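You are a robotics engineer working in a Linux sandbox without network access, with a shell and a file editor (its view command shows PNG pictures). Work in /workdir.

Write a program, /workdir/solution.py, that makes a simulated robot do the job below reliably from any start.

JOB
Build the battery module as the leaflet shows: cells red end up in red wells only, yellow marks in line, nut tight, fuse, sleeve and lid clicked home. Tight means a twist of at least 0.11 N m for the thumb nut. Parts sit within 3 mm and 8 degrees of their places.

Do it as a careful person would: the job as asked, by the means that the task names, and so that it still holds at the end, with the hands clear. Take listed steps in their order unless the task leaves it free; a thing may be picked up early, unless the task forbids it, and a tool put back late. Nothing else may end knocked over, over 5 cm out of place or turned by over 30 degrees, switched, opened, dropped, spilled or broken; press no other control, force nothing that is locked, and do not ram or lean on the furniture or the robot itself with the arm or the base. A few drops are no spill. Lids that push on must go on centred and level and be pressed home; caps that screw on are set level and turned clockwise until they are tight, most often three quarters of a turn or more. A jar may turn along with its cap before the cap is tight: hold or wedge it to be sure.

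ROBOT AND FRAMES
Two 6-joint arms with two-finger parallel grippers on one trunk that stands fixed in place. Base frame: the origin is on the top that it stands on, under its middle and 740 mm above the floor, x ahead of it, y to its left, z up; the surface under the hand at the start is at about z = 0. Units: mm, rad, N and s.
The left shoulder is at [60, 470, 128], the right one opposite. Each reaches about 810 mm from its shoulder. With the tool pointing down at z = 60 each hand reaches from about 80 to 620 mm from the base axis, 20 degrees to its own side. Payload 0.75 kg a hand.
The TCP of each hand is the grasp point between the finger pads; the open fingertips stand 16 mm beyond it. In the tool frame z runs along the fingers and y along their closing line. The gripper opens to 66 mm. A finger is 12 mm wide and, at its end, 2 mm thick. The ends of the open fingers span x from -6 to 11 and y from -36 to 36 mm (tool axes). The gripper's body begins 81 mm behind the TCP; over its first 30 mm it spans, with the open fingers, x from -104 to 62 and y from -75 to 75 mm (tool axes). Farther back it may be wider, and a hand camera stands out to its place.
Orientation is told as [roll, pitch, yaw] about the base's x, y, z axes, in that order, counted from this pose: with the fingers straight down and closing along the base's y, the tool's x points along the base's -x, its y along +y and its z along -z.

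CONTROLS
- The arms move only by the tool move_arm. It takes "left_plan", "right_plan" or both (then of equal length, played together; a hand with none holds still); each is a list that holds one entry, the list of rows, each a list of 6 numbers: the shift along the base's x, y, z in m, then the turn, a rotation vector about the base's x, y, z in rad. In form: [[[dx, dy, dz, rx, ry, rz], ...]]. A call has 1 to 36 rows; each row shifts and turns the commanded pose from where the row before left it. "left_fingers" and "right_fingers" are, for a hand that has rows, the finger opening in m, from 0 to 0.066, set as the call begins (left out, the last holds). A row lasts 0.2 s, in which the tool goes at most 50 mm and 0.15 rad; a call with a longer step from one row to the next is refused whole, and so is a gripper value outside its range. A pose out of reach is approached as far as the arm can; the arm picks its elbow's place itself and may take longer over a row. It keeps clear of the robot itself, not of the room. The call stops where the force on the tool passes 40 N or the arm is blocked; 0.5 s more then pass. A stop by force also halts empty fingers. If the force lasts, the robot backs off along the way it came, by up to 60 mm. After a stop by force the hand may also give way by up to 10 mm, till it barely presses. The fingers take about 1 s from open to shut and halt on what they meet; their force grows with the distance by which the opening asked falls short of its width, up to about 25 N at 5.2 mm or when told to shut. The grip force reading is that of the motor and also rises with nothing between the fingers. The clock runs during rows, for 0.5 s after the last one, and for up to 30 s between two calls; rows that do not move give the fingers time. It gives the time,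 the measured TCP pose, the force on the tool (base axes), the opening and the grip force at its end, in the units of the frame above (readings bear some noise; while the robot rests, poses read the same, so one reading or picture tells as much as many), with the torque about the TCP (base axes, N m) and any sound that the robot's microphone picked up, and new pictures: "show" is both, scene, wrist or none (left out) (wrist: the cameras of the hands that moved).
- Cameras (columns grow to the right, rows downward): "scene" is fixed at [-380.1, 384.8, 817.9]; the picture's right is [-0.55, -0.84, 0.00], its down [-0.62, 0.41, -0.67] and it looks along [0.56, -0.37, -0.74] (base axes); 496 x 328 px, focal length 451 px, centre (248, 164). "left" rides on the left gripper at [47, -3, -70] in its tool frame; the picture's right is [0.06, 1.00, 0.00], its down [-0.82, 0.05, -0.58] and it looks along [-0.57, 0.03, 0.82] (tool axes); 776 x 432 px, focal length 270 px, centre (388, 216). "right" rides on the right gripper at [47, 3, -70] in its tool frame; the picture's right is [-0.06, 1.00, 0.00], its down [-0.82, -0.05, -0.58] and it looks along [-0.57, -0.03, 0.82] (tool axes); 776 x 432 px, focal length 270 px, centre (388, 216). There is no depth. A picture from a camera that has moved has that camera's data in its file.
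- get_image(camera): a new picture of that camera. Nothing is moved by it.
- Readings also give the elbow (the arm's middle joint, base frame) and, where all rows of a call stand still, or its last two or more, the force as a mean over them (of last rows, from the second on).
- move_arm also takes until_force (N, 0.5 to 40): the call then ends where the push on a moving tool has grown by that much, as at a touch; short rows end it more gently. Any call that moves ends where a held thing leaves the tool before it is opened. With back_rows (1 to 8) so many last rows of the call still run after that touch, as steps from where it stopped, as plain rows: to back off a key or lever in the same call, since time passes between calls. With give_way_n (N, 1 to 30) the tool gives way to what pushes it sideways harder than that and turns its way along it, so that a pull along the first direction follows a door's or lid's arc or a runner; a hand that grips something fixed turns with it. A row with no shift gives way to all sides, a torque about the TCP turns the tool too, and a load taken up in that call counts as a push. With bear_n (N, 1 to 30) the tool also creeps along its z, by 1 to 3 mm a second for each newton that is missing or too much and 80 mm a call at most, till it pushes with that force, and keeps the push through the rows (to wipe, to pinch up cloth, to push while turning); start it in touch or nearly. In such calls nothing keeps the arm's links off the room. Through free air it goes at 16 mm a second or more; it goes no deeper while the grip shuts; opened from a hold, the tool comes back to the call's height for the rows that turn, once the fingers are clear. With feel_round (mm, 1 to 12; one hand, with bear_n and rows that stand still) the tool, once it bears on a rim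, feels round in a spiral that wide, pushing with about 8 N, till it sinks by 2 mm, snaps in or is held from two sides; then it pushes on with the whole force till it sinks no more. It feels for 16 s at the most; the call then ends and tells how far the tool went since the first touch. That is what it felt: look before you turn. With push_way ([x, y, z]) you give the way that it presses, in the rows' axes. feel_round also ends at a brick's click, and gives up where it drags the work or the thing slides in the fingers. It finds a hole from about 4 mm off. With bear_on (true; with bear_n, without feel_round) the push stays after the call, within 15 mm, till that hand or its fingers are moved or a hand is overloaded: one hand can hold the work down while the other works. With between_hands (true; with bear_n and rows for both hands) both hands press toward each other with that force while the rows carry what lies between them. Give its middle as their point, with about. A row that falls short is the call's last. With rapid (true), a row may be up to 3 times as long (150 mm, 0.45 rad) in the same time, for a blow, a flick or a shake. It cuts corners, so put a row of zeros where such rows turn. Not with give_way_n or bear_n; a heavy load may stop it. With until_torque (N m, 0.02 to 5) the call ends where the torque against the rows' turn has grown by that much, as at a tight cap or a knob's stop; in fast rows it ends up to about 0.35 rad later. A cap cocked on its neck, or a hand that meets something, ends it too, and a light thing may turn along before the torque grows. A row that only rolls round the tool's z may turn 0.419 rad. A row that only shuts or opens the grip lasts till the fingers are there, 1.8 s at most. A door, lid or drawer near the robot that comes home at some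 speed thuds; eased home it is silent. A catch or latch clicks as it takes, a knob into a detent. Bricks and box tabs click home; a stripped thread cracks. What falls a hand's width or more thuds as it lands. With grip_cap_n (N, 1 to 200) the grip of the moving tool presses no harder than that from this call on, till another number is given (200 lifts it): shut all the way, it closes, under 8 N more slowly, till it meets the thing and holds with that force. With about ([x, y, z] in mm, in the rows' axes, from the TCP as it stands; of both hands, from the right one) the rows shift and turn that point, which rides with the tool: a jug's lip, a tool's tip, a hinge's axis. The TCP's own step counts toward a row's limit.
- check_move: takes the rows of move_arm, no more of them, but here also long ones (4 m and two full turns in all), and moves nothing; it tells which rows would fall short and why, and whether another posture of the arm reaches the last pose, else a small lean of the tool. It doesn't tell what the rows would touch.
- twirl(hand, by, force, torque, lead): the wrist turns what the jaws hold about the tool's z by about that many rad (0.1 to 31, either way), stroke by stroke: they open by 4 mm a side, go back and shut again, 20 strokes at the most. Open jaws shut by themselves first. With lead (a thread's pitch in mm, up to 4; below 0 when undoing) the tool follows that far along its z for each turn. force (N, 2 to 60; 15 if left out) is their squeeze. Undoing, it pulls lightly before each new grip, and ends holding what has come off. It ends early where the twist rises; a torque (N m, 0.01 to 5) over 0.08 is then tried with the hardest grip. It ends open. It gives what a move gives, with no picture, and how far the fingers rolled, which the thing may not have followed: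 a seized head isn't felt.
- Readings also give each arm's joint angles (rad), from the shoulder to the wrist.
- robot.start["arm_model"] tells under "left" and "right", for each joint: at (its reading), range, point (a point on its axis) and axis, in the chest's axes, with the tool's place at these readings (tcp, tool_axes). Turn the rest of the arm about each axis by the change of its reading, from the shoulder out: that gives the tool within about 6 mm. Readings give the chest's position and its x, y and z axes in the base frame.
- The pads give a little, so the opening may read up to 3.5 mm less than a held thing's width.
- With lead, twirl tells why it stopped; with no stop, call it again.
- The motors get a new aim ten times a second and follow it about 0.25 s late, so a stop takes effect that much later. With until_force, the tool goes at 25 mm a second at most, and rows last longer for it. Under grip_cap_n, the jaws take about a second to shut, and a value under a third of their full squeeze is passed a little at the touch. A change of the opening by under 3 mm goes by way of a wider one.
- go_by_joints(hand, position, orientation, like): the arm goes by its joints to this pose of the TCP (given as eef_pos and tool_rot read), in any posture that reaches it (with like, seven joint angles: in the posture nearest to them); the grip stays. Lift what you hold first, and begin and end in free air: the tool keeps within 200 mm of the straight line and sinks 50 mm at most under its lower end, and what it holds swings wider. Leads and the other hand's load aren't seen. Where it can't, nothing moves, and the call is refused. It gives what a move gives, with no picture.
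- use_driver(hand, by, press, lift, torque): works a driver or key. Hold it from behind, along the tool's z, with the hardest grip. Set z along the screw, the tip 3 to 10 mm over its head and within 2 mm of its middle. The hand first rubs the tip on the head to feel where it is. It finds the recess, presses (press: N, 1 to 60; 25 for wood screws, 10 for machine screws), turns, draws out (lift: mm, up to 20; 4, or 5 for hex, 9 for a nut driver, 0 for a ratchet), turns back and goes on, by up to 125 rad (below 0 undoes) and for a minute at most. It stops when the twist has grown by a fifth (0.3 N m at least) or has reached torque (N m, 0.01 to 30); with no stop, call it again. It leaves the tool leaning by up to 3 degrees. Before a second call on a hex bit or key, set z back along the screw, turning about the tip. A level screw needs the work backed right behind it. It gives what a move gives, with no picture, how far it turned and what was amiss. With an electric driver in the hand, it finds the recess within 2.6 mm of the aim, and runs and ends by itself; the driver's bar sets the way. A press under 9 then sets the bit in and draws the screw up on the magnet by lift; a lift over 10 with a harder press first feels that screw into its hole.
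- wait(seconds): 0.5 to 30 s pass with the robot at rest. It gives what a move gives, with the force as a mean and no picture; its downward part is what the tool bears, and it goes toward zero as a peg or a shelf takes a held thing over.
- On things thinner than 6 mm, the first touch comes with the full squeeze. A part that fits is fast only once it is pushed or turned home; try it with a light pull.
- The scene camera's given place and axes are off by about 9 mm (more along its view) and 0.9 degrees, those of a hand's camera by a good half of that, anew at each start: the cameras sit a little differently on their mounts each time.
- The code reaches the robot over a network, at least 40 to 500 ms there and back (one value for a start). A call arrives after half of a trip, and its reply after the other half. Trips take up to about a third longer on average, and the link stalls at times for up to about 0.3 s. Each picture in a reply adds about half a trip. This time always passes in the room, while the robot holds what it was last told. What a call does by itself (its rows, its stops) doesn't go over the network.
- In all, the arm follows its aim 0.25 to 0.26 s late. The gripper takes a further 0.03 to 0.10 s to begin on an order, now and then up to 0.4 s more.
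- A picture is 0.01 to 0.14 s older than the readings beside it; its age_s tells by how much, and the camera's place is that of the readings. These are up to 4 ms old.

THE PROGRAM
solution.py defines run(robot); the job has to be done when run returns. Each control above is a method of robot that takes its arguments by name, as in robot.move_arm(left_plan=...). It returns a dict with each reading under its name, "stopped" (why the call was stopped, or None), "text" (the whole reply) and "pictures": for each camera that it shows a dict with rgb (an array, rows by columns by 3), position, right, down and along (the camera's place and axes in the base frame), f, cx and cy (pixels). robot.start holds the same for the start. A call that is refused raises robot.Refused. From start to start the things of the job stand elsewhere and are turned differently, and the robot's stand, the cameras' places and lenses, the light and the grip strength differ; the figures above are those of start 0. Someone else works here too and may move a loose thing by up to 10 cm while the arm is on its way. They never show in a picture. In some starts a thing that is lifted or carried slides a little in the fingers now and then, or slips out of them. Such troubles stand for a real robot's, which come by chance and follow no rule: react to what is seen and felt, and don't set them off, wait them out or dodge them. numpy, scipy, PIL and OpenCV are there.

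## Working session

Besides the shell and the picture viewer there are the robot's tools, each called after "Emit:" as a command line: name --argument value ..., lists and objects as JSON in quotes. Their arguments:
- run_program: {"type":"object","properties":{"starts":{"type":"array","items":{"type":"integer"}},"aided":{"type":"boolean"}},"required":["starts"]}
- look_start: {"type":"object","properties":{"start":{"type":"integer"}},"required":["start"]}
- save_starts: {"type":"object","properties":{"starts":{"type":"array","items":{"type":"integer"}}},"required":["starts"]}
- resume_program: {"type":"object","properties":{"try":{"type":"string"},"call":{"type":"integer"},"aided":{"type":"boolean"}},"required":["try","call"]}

Start 0 reads:
clock: 0.0
left_eef_pos: [279.2, 217.7, 296.2]
left_tool_rot: [0.012, 0.016, 0.0]
left_wrist_force: [-0.1, 0.0, 0.0]
left_ft_torque: [0.02, -0.09, 0.0]
left_gripper_width: 66.1
left_gripper_force: 0.1
left_joint angles: [0.853, -0.047, 0.0, 1.398, 0.003, 1.812, 0.853]
left_elbow: [90.1, 435.8, 430.1]
right_eef_pos: [286.7, -19.1, 219.8]
right_tool_rot: [-0.021, 0.012, 0.009]
right_wrist_force: [-0.3, -2.1, -1.6]
right_ft_torque: [0.03, -0.01, -0.02]
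right_gripper_width: 66.1
right_gripper_force: 0.1
right_joint angles: [1.105, 0.607, 0.0, 0.695, 0.002, 1.862, 1.094]
right_elbow: [159.0, -272.9, 340.1]
chest position: [0.0, -0.0, 128.1]
chest axes: [[1.0, -0.0002, 0.0], [0.0002, 1.0, 0.0], [0.0, 0.0, 1.0]]
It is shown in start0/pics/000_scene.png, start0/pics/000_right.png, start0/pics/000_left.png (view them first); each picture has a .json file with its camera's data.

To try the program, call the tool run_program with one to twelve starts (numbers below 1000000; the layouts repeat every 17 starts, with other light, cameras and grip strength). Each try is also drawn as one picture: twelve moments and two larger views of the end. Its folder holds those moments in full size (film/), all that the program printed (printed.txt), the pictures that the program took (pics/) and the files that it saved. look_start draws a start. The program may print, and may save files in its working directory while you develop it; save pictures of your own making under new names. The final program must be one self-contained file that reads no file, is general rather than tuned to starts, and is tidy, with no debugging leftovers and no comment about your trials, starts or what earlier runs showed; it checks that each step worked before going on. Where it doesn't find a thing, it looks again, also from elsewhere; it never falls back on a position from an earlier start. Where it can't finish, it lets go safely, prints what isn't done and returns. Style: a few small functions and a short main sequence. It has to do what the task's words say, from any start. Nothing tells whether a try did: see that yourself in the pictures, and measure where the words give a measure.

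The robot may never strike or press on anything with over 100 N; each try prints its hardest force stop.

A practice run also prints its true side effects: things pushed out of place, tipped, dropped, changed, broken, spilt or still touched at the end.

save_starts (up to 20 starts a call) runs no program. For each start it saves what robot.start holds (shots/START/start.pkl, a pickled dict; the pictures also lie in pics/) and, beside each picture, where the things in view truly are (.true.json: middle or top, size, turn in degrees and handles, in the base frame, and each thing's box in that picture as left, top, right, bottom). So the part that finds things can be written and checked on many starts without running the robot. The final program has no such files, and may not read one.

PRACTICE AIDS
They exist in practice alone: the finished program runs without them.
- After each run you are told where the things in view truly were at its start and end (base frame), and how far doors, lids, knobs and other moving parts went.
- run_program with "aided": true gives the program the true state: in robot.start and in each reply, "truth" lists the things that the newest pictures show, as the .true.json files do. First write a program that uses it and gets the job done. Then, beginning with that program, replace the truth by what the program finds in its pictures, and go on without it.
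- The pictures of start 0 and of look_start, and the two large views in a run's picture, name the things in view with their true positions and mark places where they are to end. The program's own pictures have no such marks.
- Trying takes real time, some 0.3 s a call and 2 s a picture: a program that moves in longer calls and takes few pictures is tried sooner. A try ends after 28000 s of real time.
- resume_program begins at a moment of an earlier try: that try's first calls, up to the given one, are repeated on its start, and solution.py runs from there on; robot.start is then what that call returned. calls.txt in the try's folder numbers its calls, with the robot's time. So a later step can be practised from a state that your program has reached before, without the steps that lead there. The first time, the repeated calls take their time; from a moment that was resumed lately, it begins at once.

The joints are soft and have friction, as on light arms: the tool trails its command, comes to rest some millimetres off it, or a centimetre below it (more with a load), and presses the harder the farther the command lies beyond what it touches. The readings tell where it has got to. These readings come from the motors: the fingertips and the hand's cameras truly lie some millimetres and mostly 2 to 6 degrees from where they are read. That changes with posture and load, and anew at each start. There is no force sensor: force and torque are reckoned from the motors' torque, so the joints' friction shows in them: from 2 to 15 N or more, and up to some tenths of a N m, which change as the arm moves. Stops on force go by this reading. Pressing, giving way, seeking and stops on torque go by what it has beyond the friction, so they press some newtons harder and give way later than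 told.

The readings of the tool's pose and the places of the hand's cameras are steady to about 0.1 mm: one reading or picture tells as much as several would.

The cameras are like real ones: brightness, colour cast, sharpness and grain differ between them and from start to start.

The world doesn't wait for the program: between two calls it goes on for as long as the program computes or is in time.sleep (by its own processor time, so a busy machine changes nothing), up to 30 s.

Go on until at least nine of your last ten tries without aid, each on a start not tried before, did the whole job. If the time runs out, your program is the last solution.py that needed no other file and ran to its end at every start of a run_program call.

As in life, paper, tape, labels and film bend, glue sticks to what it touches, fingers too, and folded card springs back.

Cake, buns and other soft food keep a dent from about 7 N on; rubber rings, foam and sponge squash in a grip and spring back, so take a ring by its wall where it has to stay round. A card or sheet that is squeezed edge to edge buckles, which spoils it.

```bash
cd /workdir; ls -laR . | head -50; cat start0/pics/*.json; nproc; free -g; python3 -V
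```

```text
.:
total 16
drwxr-xr-x  4 agent agent 4096 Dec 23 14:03 .
drwxr-xr-x 22 root  root  4096 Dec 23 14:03 ..
drwxr-xr-x  2 agent agent 4096 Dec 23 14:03 pics
drwxr-xr-x  3 agent agent 4096 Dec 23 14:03 start0

./pics:
total 8
drwxr-xr-x 2 agent agent 4096 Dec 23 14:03 .
drwxr-xr-x 4 agent agent 4096 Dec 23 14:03 ..

./start0:
total 12
drwxr-xr-x 3 agent agent 4096 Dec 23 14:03 .
drwxr-xr-x 4 agent agent 4096 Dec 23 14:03 ..
drwxr-xr-x 2 agent agent 4096 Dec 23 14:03 pics

./start0/pics:
total 1192
drwxr-xr-x 2 agent agent   4096 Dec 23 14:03 .
drwxr-xr-x 3 agent agent   4096 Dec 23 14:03 ..
-rw-r--r-- 1 agent agent    194 Jan  1  1970 000_left.json
-rw-r--r-- 1 agent agent 456674 Jan  1  1970 000_left.png
-rw-r--r-- 1 agent agent    197 Jan  1  1970 000_right.json
-rw-r--r-- 1 agent agent 463891 Jan  1  1970 000_right.png
-rw-r--r-- 1 agent agent    197 Jan  1  1970 000_scene.json
-rw-r--r-- 1 agent agent 270454 Jan  1  1970 000_scene.png
{"position": [233.2, 213.8, 367.0], "right": [-0.0586, 0.9982, 0.0129], "down": [0.8258, 0.0411, 0.5625], "along": [0.561, 0.0436, -0.8266], "f": 270.4, "cx": 388.0, "cy": 216.0, "age_s": 0.091}{"position": [239.2, -15.7, 290.3], "right": [0.0511, 0.9985, -0.0224], "down": [0.8236, -0.0295, 0.5664], "along": [0.5648, -0.0473, -0.8239], "f": 270.4, "cx": 388.0, "cy": 216.0, "age_s": 0.078}{"position": [-380.1, 384.8, 817.9], "right": [-0.5473, -0.8369, 0.0], "down": [-0.6222, 0.4069, -0.6688], "along": [0.5598, -0.3661, -0.7434], "f": 450.6, "cx": 248.0, "cy": 164.0, "age_s": 0.068}2
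               total        used        free      shared  buff/cache   available
Mem:               3           0           3           0           0           3
Swap:              0           0           0
Python 3.13.15
```

View /workdir/start0/pics/000_scene.png

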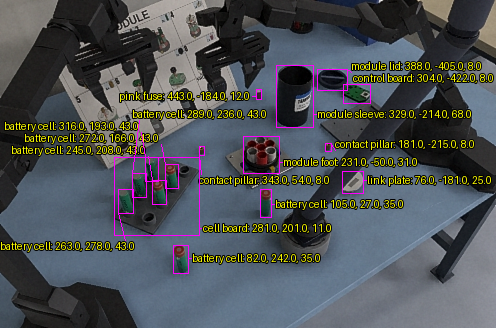

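View /workdir/start0/pics/000_right.png

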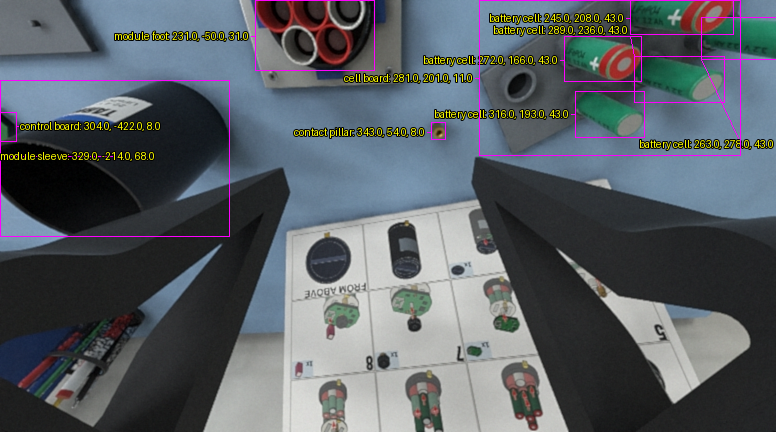

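View /workdir/start0/pics/000_left.png

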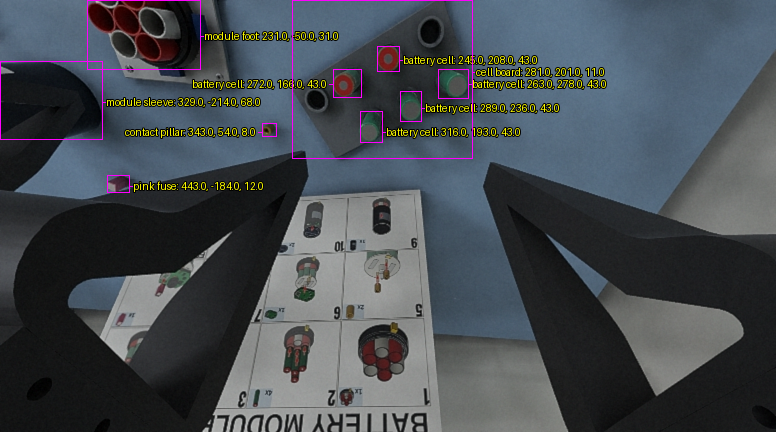

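Emit:
save_starts --starts '[0,1,2,3,4,5,6,7,8,9,10,11,12,13,14,15,16]'

```text
shots/0: start.pkl, pics/000_scene.true.json, pics/000_right.true.json, pics/000_left.true.json
shots/1: start.pkl, pics/000_scene.true.json, pics/000_right.true.json, pics/000_left.true.json
shots/2: start.pkl, pics/000_scene.true.json, pics/000_right.true.json, pics/000_left.true.json
shots/3: start.pkl, pics/000_scene.true.json, pics/000_right.true.json, pics/000_left.true.json
shots/4: start.pkl, pics/000_scene.true.json, pics/000_right.true.json, pics/000_left.true.json
shots/5: start.pkl, pics/000_scene.true.json, pics/000_right.true.json, pics/000_left.true.json
shots/6: start.pkl, pics/000_scene.true.json, pics/000_right.true.json, pics/000_left.true.json
shots/7: start.pkl, pics/000_scene.true.json, pics/000_right.true.json, pics/000_left.true.json
shots/8: start.pkl, pics/000_scene.true.json, pics/000_right.true.json, pics/000_left.true.json
shots/9: start.pkl, pics/000_scene.true.json, pics/000_right.true.json, pics/000_left.true.json
shots/10: start.pkl, pics/000_scene.true.json, pics/000_right.true.json, pics/000_left.true.json
shots/11: start.pkl, pics/000_scene.true.json, pics/000_right.true.json, pics/000_left.true.json
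shots/12: start.pkl, pics/000_scene.true.json, pics/000_right.true.json, pics/000_left.true.json
shots/13: start.pkl, pics/000_scene.true.json, pics/000_right.true.json, pics/000_left.true.json
shots/14: start.pkl, pics/000_scene.true.json, pics/000_right.true.json, pics/000_left.true.json
shots/15: start.pkl, pics/000_scene.true.json, pics/000_right.true.json, pics/000_left.true.json
shots/16: start.pkl, pics/000_scene.true.json, pics/000_right.true.json, pics/000_left.true.json
```

Emit:
look_start --start 1

```text
clock: 0.0
left_eef_pos: [298.4, 294.2, 330.0]
left_tool_rot: [0.01, 0.014, -0.002]
left_wrist_force: [-0.7, -0.7, -0.3]
left_ft_torque: [0.02, 0.01, 0.0]
left_gripper_width: 66.0
left_gripper_force: 0.1
left_joint angles: [0.635, -0.145, 0.0, 1.389, 0.0, 1.916, 0.634]
left_elbow: [73.0, 460.9, 433.2]
right_eef_pos: [285.4, -23.0, 220.2]
right_tool_rot: [-0.019, 0.012, 0.013]
right_wrist_force: [0.1, -0.4, -1.6]
right_ft_torque: [0.01, -0.02, 0.01]
right_gripper_width: 66.0
right_gripper_force: 0.1
right_joint angles: [1.103, 0.581, 0.0, 0.742, 0.002, 1.841, 1.091]
right_elbow: [157.0, -278.9, 346.0]
chest position: [-0.1, -0.1, 128.0]
chest axes: [[1.0, -0.0002, 0.0], [0.0002, 1.0, 0.0], [0.0, 0.0, 1.0]]
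pictures: runs/002_start1/pics/000_scene.png, runs/002_start1/pics/000_right.png, runs/002_start1/pics/000_left.png
```

```bash
cd /workdir; ls shots/0 shots/0/pics; python3 -c "
import json
for c in ['scene','right','left']:
    d=json.load(open(f'shots/0/pics/000_{c}.true.json'))
    print(c, type(d))
    if isinstance(d,dict):
        for k,v in d.items():
            if isinstance(v,list):
                print(k)
                for x in v: print('  ',x)
            else: print(k,v)
    else:
        for x in d: print('  ',x)
import pickle
s=pickle.load(open('shots/0/start.pkl','rb'))
for k,v in s.items():
    if k!='pictures': print(k,':',v)
print({k:(v if k!='rgb' else v.shape) for k,v in s['pictures']['left'].items()})
"; python3 -m pip list 2>/dev/null; which gcc g++ cc clang
```

```text
shots/0:
pics
start.pkl

shots/0/pics:
000_left.json
000_left.png
000_left.true.json
000_right.json
000_right.png
000_right.true.json
000_scene.json
000_scene.png
000_scene.true.json
scene <class 'dict'>
time_s 0.0
things
   {'name': 'battery cell', 'centre': [82.0, 242.0, 35.0], 'size': [21.0, 21.0, 70.0], 'yaw': -32.0, 'tilt': 0, 'foot_top_z': [0.0, 70.0], 'box': [173, 245, 188, 273]}
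   {'name': 'battery cell', 'centre': [245.0, 208.0, 43.0], 'size': [21.0, 21.0, 70.0], 'yaw': -58.0, 'tilt': 0, 'foot_top_z': [8.0, 78.0], 'box': [152, 180, 166, 204]}
   {'name': 'battery cell', 'centre': [263.0, 278.0, 43.0], 'size': [21.0, 21.0, 70.0], 'yaw': -58.0, 'tilt': 180, 'foot_top_z': [8.0, 78.0], 'box': [118, 189, 133, 213]}
   {'name': 'battery cell', 'centre': [272.0, 166.0, 43.0], 'size': [21.0, 21.0, 70.0], 'yaw': -58.0, 'tilt': 0, 'foot_top_z': [8.0, 78.0], 'box': [165, 164, 178, 188]}
   {'name': 'battery cell', 'centre': [316.0, 193.0, 43.0], 'size': [21.0, 21.0, 70.0], 'yaw': -58.0, 'tilt': 180, 'foot_top_z': [8.0, 78.0], 'box': [145, 157, 158, 181]}
   {'name': 'battery cell', 'centre': [105.0, 27.0, 35.0], 'size': [21.0, 21.0, 70.0], 'yaw': -120.0, 'tilt': 0, 'foot_top_z': [0.0, 70.0], 'box': [260, 189, 271, 217]}
   {'name': 'battery cell', 'centre': [289.0, 236.0, 43.0], 'size': [21.0, 21.0, 70.0], 'yaw': -58.0, 'tilt': 180, 'foot_top_z': [8.0, 78.0], 'box': [132, 173, 146, 197]}
   {'name': 'link plate', 'centre': [76.0, -181.0, 25.0], 'size': [76.0, 76.0, 50.0], 'yaw': 12.0, 'tilt': 0, 'foot_top_z': [0.0, 50.0], 'box': [342, 171, 363, 193]}
   {'name': 'contact pillar', 'centre': [181.0, -215.0, 8.0], 'size': [12.0, 12.0, 16.0], 'yaw': 57.0, 'tilt': 0, 'foot_top_z': [0.0, 16.0], 'box': [325, 143, 331, 151]}
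   {'name': 'contact pillar', 'centre': [343.0, 54.0, 8.0], 'size': [12.0, 12.0, 16.0], 'yaw': 147.0, 'tilt': 0, 'foot_top_z': [0.0, 16.0], 'box': [199, 146, 204, 155]}
   {'name': 'control board', 'centre': [304.0, -422.0, 8.0], 'size': [74.0, 55.0, 15.0], 'yaw': -164.0, 'tilt': 0, 'foot_top_z': [0.0, 15.0], 'box': [343, 84, 370, 103]}
   {'name': 'pink fuse', 'centre': [443.0, -184.0, 12.0], 'size': [12.0, 14.0, 24.0], 'yaw': -112.0, 'tilt': 0, 'foot_top_z': [0.0, 24.0], 'box': [256, 89, 261, 99]}
   {'name': 'module sleeve', 'centre': [329.0, -214.0, 68.0], 'size': [86.0, 86.0, 135.0], 'yaw': -82.0, 'tilt': 0, 'foot_top_z': [0.0, 135.0], 'box': [276, 65, 313, 127]}
   {'name': 'module lid', 'centre': [388.0, -405.0, 8.0], 'size': [86.0, 86.0, 15.0], 'yaw': 49.0, 'tilt': 0, 'foot_top_z': [0.0, 15.0], 'box': [317, 69, 347, 90]}
   {'name': 'module foot', 'centre': [231.0, -50.0, 31.0], 'size': [86.0, 94.0, 45.0], 'yaw': -90.0, 'tilt': 0, 'foot_top_z': [8.0, 53.0], 'box': [243, 136, 279, 173]}
   {'name': 'cell board', 'centre': [281.0, 201.0, 11.0], 'size': [200.0, 100.0, 22.0], 'yaw': -58.0, 'tilt': 0, 'foot_top_z': [0.0, 22.0], 'box': [114, 157, 199, 235]}
right <class 'dict'>
time_s 0.0
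things
   {'name': 'battery cell', 'centre': [82.0, 242.0, 35.0], 'size': [21.0, 21.0, 70.0], 'yaw': -32.0, 'tilt': 0, 'foot_top_z': [0.0, 70.0]}
   {'name': 'battery cell', 'centre': [245.0, 208.0, 43.0], 'size': [21.0, 21.0, 70.0], 'yaw': -58.0, 'tilt': 0, 'foot_top_z': [8.0, 78.0], 'box': [630, 0, 733, 34]}
   {'name': 'battery cell', 'centre': [263.0, 278.0, 43.0], 'size': [21.0, 21.0, 70.0], 'yaw': -58.0, 'tilt': 180, 'foot_top_z': [8.0, 78.0], 'box': [701, 17, 776, 59]}
   {'name': 'battery cell', 'centre': [272.0, 166.0, 43.0], 'size': [21.0, 21.0, 70.0], 'yaw': -58.0, 'tilt': 0, 'foot_top_z': [8.0, 78.0], 'box': [564, 36, 641, 81]}
   {'name': 'battery cell', 'centre': [316.0, 193.0, 43.0], 'size': [21.0, 21.0, 70.0], 'yaw': -58.0, 'tilt': 180, 'foot_top_z': [8.0, 78.0], 'box': [575, 91, 644, 137]}
   {'name': 'battery cell', 'centre': [105.0, 27.0, 35.0], 'size': [21.0, 21.0, 70.0], 'yaw': -120.0, 'tilt': 0, 'foot_top_z': [0.0, 70.0]}
   {'name': 'battery cell', 'centre': [289.0, 236.0, 43.0], 'size': [21.0, 21.0, 70.0], 'yaw': -58.0, 'tilt': 180, 'foot_top_z': [8.0, 78.0], 'box': [634, 56, 724, 102]}
   {'name': 'link plate', 'centre': [76.0, -181.0, 25.0], 'size': [76.0, 76.0, 50.0], 'yaw': 12.0, 'tilt': 0, 'foot_top_z': [0.0, 50.0]}
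   {'name': 'contact pillar', 'centre': [181.0, -215.0, 8.0], 'size': [12.0, 12.0, 16.0], 'yaw': 57.0, 'tilt': 0, 'foot_top_z': [0.0, 16.0]}
   {'name': 'contact pillar', 'centre': [343.0, 54.0, 8.0], 'size': [12.0, 12.0, 16.0], 'yaw': 147.0, 'tilt': 0, 'foot_top_z': [0.0, 16.0], 'box': [431, 122, 445, 139]}
   {'name': 'control board', 'centre': [304.0, -422.0, 8.0], 'size': [74.0, 55.0, 15.0], 'yaw': -164.0, 'tilt': 0, 'foot_top_z': [0.0, 15.0], 'box': [0, 112, 16, 141]}
   {'name': 'pink fuse', 'centre': [443.0, -184.0, 12.0], 'size': [12.0, 14.0, 24.0], 'yaw': -112.0, 'tilt': 0, 'foot_top_z': [0.0, 24.0]}
   {'name': 'module sleeve', 'centre': [329.0, -214.0, 68.0], 'size': [86.0, 86.0, 135.0], 'yaw': -82.0, 'tilt': 0, 'foot_top_z': [0.0, 135.0], 'box': [0, 80, 229, 236]}
   {'name': 'module lid', 'centre': [388.0, -405.0, 8.0], 'size': [86.0, 86.0, 15.0], 'yaw': 49.0, 'tilt': 0, 'foot_top_z': [0.0, 15.0]}
   {'name': 'module foot', 'centre': [231.0, -50.0, 31.0], 'size': [86.0, 94.0, 45.0], 'yaw': -90.0, 'tilt': 0, 'foot_top_z': [8.0, 53.0], 'box': [255, 0, 374, 70]}
   {'name': 'cell board', 'centre': [281.0, 201.0, 11.0], 'size': [200.0, 100.0, 22.0], 'yaw': -58.0, 'tilt': 0, 'foot_top_z': [0.0, 22.0], 'box': [479, 0, 740, 155]}
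left <class 'dict'>
time_s 0.0
things
   {'name': 'battery cell', 'centre': [82.0, 242.0, 35.0], 'size': [21.0, 21.0, 70.0], 'yaw': -32.0, 'tilt': 0, 'foot_top_z': [0.0, 70.0]}
   {'name': 'battery cell', 'centre': [245.0, 208.0, 43.0], 'size': [21.0, 21.0, 70.0], 'yaw': -58.0, 'tilt': 0, 'foot_top_z': [8.0, 78.0], 'box': [377, 46, 399, 71]}
   {'name': 'battery cell', 'centre': [263.0, 278.0, 43.0], 'size': [21.0, 21.0, 70.0], 'yaw': -58.0, 'tilt': 180, 'foot_top_z': [8.0, 78.0], 'box': [438, 69, 468, 98]}
   {'name': 'battery cell', 'centre': [272.0, 166.0, 43.0], 'size': [21.0, 21.0, 70.0], 'yaw': -58.0, 'tilt': 0, 'foot_top_z': [8.0, 78.0], 'box': [333, 69, 361, 97]}
   {'name': 'battery cell', 'centre': [316.0, 193.0, 43.0], 'size': [21.0, 21.0, 70.0], 'yaw': -58.0, 'tilt': 180, 'foot_top_z': [8.0, 78.0], 'box': [360, 111, 382, 142]}
   {'name': 'battery cell', 'centre': [105.0, 27.0, 35.0], 'size': [21.0, 21.0, 70.0], 'yaw': -120.0, 'tilt': 0, 'foot_top_z': [0.0, 70.0]}
   {'name': 'battery cell', 'centre': [289.0, 236.0, 43.0], 'size': [21.0, 21.0, 70.0], 'yaw': -58.0, 'tilt': 180, 'foot_top_z': [8.0, 78.0], 'box': [400, 91, 421, 121]}
   {'name': 'link plate', 'centre': [76.0, -181.0, 25.0], 'size': [76.0, 76.0, 50.0], 'yaw': 12.0, 'tilt': 0, 'foot_top_z': [0.0, 50.0]}
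   {'name': 'contact pillar', 'centre': [181.0, -215.0, 8.0], 'size': [12.0, 12.0, 16.0], 'yaw': 57.0, 'tilt': 0, 'foot_top_z': [0.0, 16.0]}
   {'name': 'contact pillar', 'centre': [343.0, 54.0, 8.0], 'size': [12.0, 12.0, 16.0], 'yaw': 147.0, 'tilt': 0, 'foot_top_z': [0.0, 16.0], 'box': [262, 123, 276, 136]}
   {'name': 'control board', 'centre': [304.0, -422.0, 8.0], 'size': [74.0, 55.0, 15.0], 'yaw': -164.0, 'tilt': 0, 'foot_top_z': [0.0, 15.0]}
   {'name': 'pink fuse', 'centre': [443.0, -184.0, 12.0], 'size': [12.0, 14.0, 24.0], 'yaw': -112.0, 'tilt': 0, 'foot_top_z': [0.0, 24.0], 'box': [107, 175, 129, 192]}
   {'name': 'module sleeve', 'centre': [329.0, -214.0, 68.0], 'size': [86.0, 86.0, 135.0], 'yaw': -82.0, 'tilt': 0, 'foot_top_z': [0.0, 135.0], 'box': [0, 61, 102, 139]}
   {'name': 'module lid', 'centre': [388.0, -405.0, 8.0], 'size': [86.0, 86.0, 15.0], 'yaw': 49.0, 'tilt': 0, 'foot_top_z': [0.0, 15.0]}
   {'name': 'module foot', 'centre': [231.0, -50.0, 31.0], 'size': [86.0, 94.0, 45.0], 'yaw': -90.0, 'tilt': 0, 'foot_top_z': [8.0, 53.0], 'box': [87, 0, 200, 69]}
   {'name': 'cell board', 'centre': [281.0, 201.0, 11.0], 'size': [200.0, 100.0, 22.0], 'yaw': -58.0, 'tilt': 0, 'foot_top_z': [0.0, 22.0], 'box': [292, 0, 472, 158]}
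stopped : None
text : clock: 0.0
left_eef_pos: [279.2, 217.7, 296.2]
left_tool_rot: [0.012, 0.016, 0.0]
left_wrist_force: [-0.1, 0.0, 0.0]
left_ft_torque: [0.02, -0.09, 0.0]
left_gripper_width: 66.1
left_gripper_force: 0.1
left_joint angles: [0.853, -0.047, 0.0, 1.398, 0.003, 1.812, 0.853]
left_elbow: [90.1, 435.8, 430.1]
right_eef_pos: [286.7, -19.1, 219.8]
right_tool_rot: [-0.021, 0.012, 0.009]
right_wrist_force: [-0.3, -2.1, -1.6]
right_ft_torque: [0.03, -0.01, -0.02]
right_gripper_width: 66.1
right_gripper_force: 0.1
right_joint angles: [1.105, 0.607, 0.0, 0.695, 0.002, 1.862, 1.094]
right_elbow: [159.0, -272.9, 340.1]
chest position: [0.0, -0.0, 128.1]
chest axes: [[1.0, -0.0002, 0.0], [0.0002, 1.0, 0.0], [0.0, 0.0, 1.0]]
clock : 0.0
left_eef_pos : [279.2, 217.7, 296.2]
left_tool_rot : [0.012, 0.016, 0.0]
left_wrist_force : [-0.1, 0.0, 0.0]
left_ft_torque : [0.02, -0.09, 0.0]
left_gripper_width : 66.1
left_gripper_force : 0.1
left_joint angles : [0.853, -0.047, 0.0, 1.398, 0.003, 1.812, 0.853]
left_elbow : [90.1, 435.8, 430.1]
right_eef_pos : [286.7, -19.1, 219.8]
right_tool_rot : [-0.021, 0.012, 0.009]
right_wrist_force : [-0.3, -2.1, -1.6]
right_ft_torque : [0.03, -0.01, -0.02]
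right_gripper_width : 66.1
right_gripper_force : 0.1
right_joint angles : [1.105, 0.607, 0.0, 0.695, 0.002, 1.862, 1.094]
right_elbow : [159.0, -272.9, 340.1]
chest position : [0.0, -0.0, 128.1]
chest axes : [[1.0, -0.0002, 0.0], [0.0002, 1.0, 0.0], [0.0, 0.0, 1.0]]
arm_model : {'left': {'at': [0.85364, -0.04625, 0.0, 1.39731, 0.00401, 1.8113, 0.85312], 'range': [[-3.05433, 3.05433], [-1.81514, 1.22173], [0.0, 0.0], [0.03491, 3.10669], [-3.05433, 3.05433], [-1.8326, 2.19911], [-3.05433, 3.05433]], 'point': [[60.0, 470.0, -48.0], [60.0, 470.0, 0.0], [60.0, 470.0, 0.0], [90.0, 435.6, 302.5], [218.3, 288.5, 346.1], [282.4, 215.0, 367.9], [280.7, 216.4, 263.2]], 'axis': [[0.0, 0.0, -1.0], [0.7536, 0.6573, 0.0], [0.0, 0.0, 0.0], [0.7536, 0.6573, 0.0], [-0.6415, 0.7355, -0.2181], [0.7542, 0.6566, -0.0038], [0.0165, -0.0131, 0.9998]], 'slides': [False, False, False, False, False, False, False], 'tcp': [279.2, 217.6, 168.2], 'tool_axes': [[-0.9999, 0.0004, 0.0157], [0.0006, 0.9999, 0.0131], [-0.0157, 0.0131, -0.9998]]}, 'right': {'at': [1.10444, 0.6079, 0.0, 0.69499, 0.00192, 1.86296, 1.09502], 'range': [[-3.05433, 3.05433], [-1.81514, 1.22173], [0.0, 0.0], [0.03491, 3.10669], [-3.05433, 3.05433], [-1.8326, 2.19911], [-3.05433, 3.05433]], 'point': [[60.0, -470.0, -48.0], [60.0, -470.0, 0.0], [60.0, -470.0, 0.0], [159.0, -273.3, 212.3], [245.8, -101.0, 265.2], [289.1, -14.9, 291.6], [287.8, -17.1, 186.9]], 'axis': [[0.0, 0.0, 1.0], [-0.8932, 0.4497, 0.0], [0.0, 0.0, 0.0], [-0.8932, 0.4497, 0.0], [0.4336, 0.8614, 0.2646], [-0.8934, 0.4492, 0.0018], [-0.0126, -0.021, -0.9997]], 'slides': [False, False, False, False, False, False, False], 'tcp': [286.7, -19.1, 92.0], 'tool_axes': [[-0.9999, -0.0089, 0.012], [-0.0092, 0.9997, -0.0209], [-0.0118, -0.021, -0.9997]]}}
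{'position': array([233.2, 213.8, 367. ]), 'right': array([-0.0586,  0.9982,  0.0129]), 'down': array([0.8258, 0.0411, 0.5625]), 'along': array([ 0.561 ,  0.0436, -0.8266]), 'f': 270.4, 'cx': 388.0, 'cy': 216.0, 'age_s': 0.091, 'rgb': (432, 776, 3)}which: no gcc in (/usr/local/sbin:/usr/local/bin:/usr/sbin:/usr/bin:/sbin:/bin)
which: no g++ in (/usr/local/sbin:/usr/local/bin:/usr/sbin:/usr/bin:/sbin:/bin)
which: no cc in (/usr/local/sbin:/usr/local/bin:/usr/sbin:/usr/bin:/sbin:/bin)
which: no clang in (/usr/local/sbin:/usr/local/bin:/usr/sbin:/usr/bin:/sbin:/bin)
```

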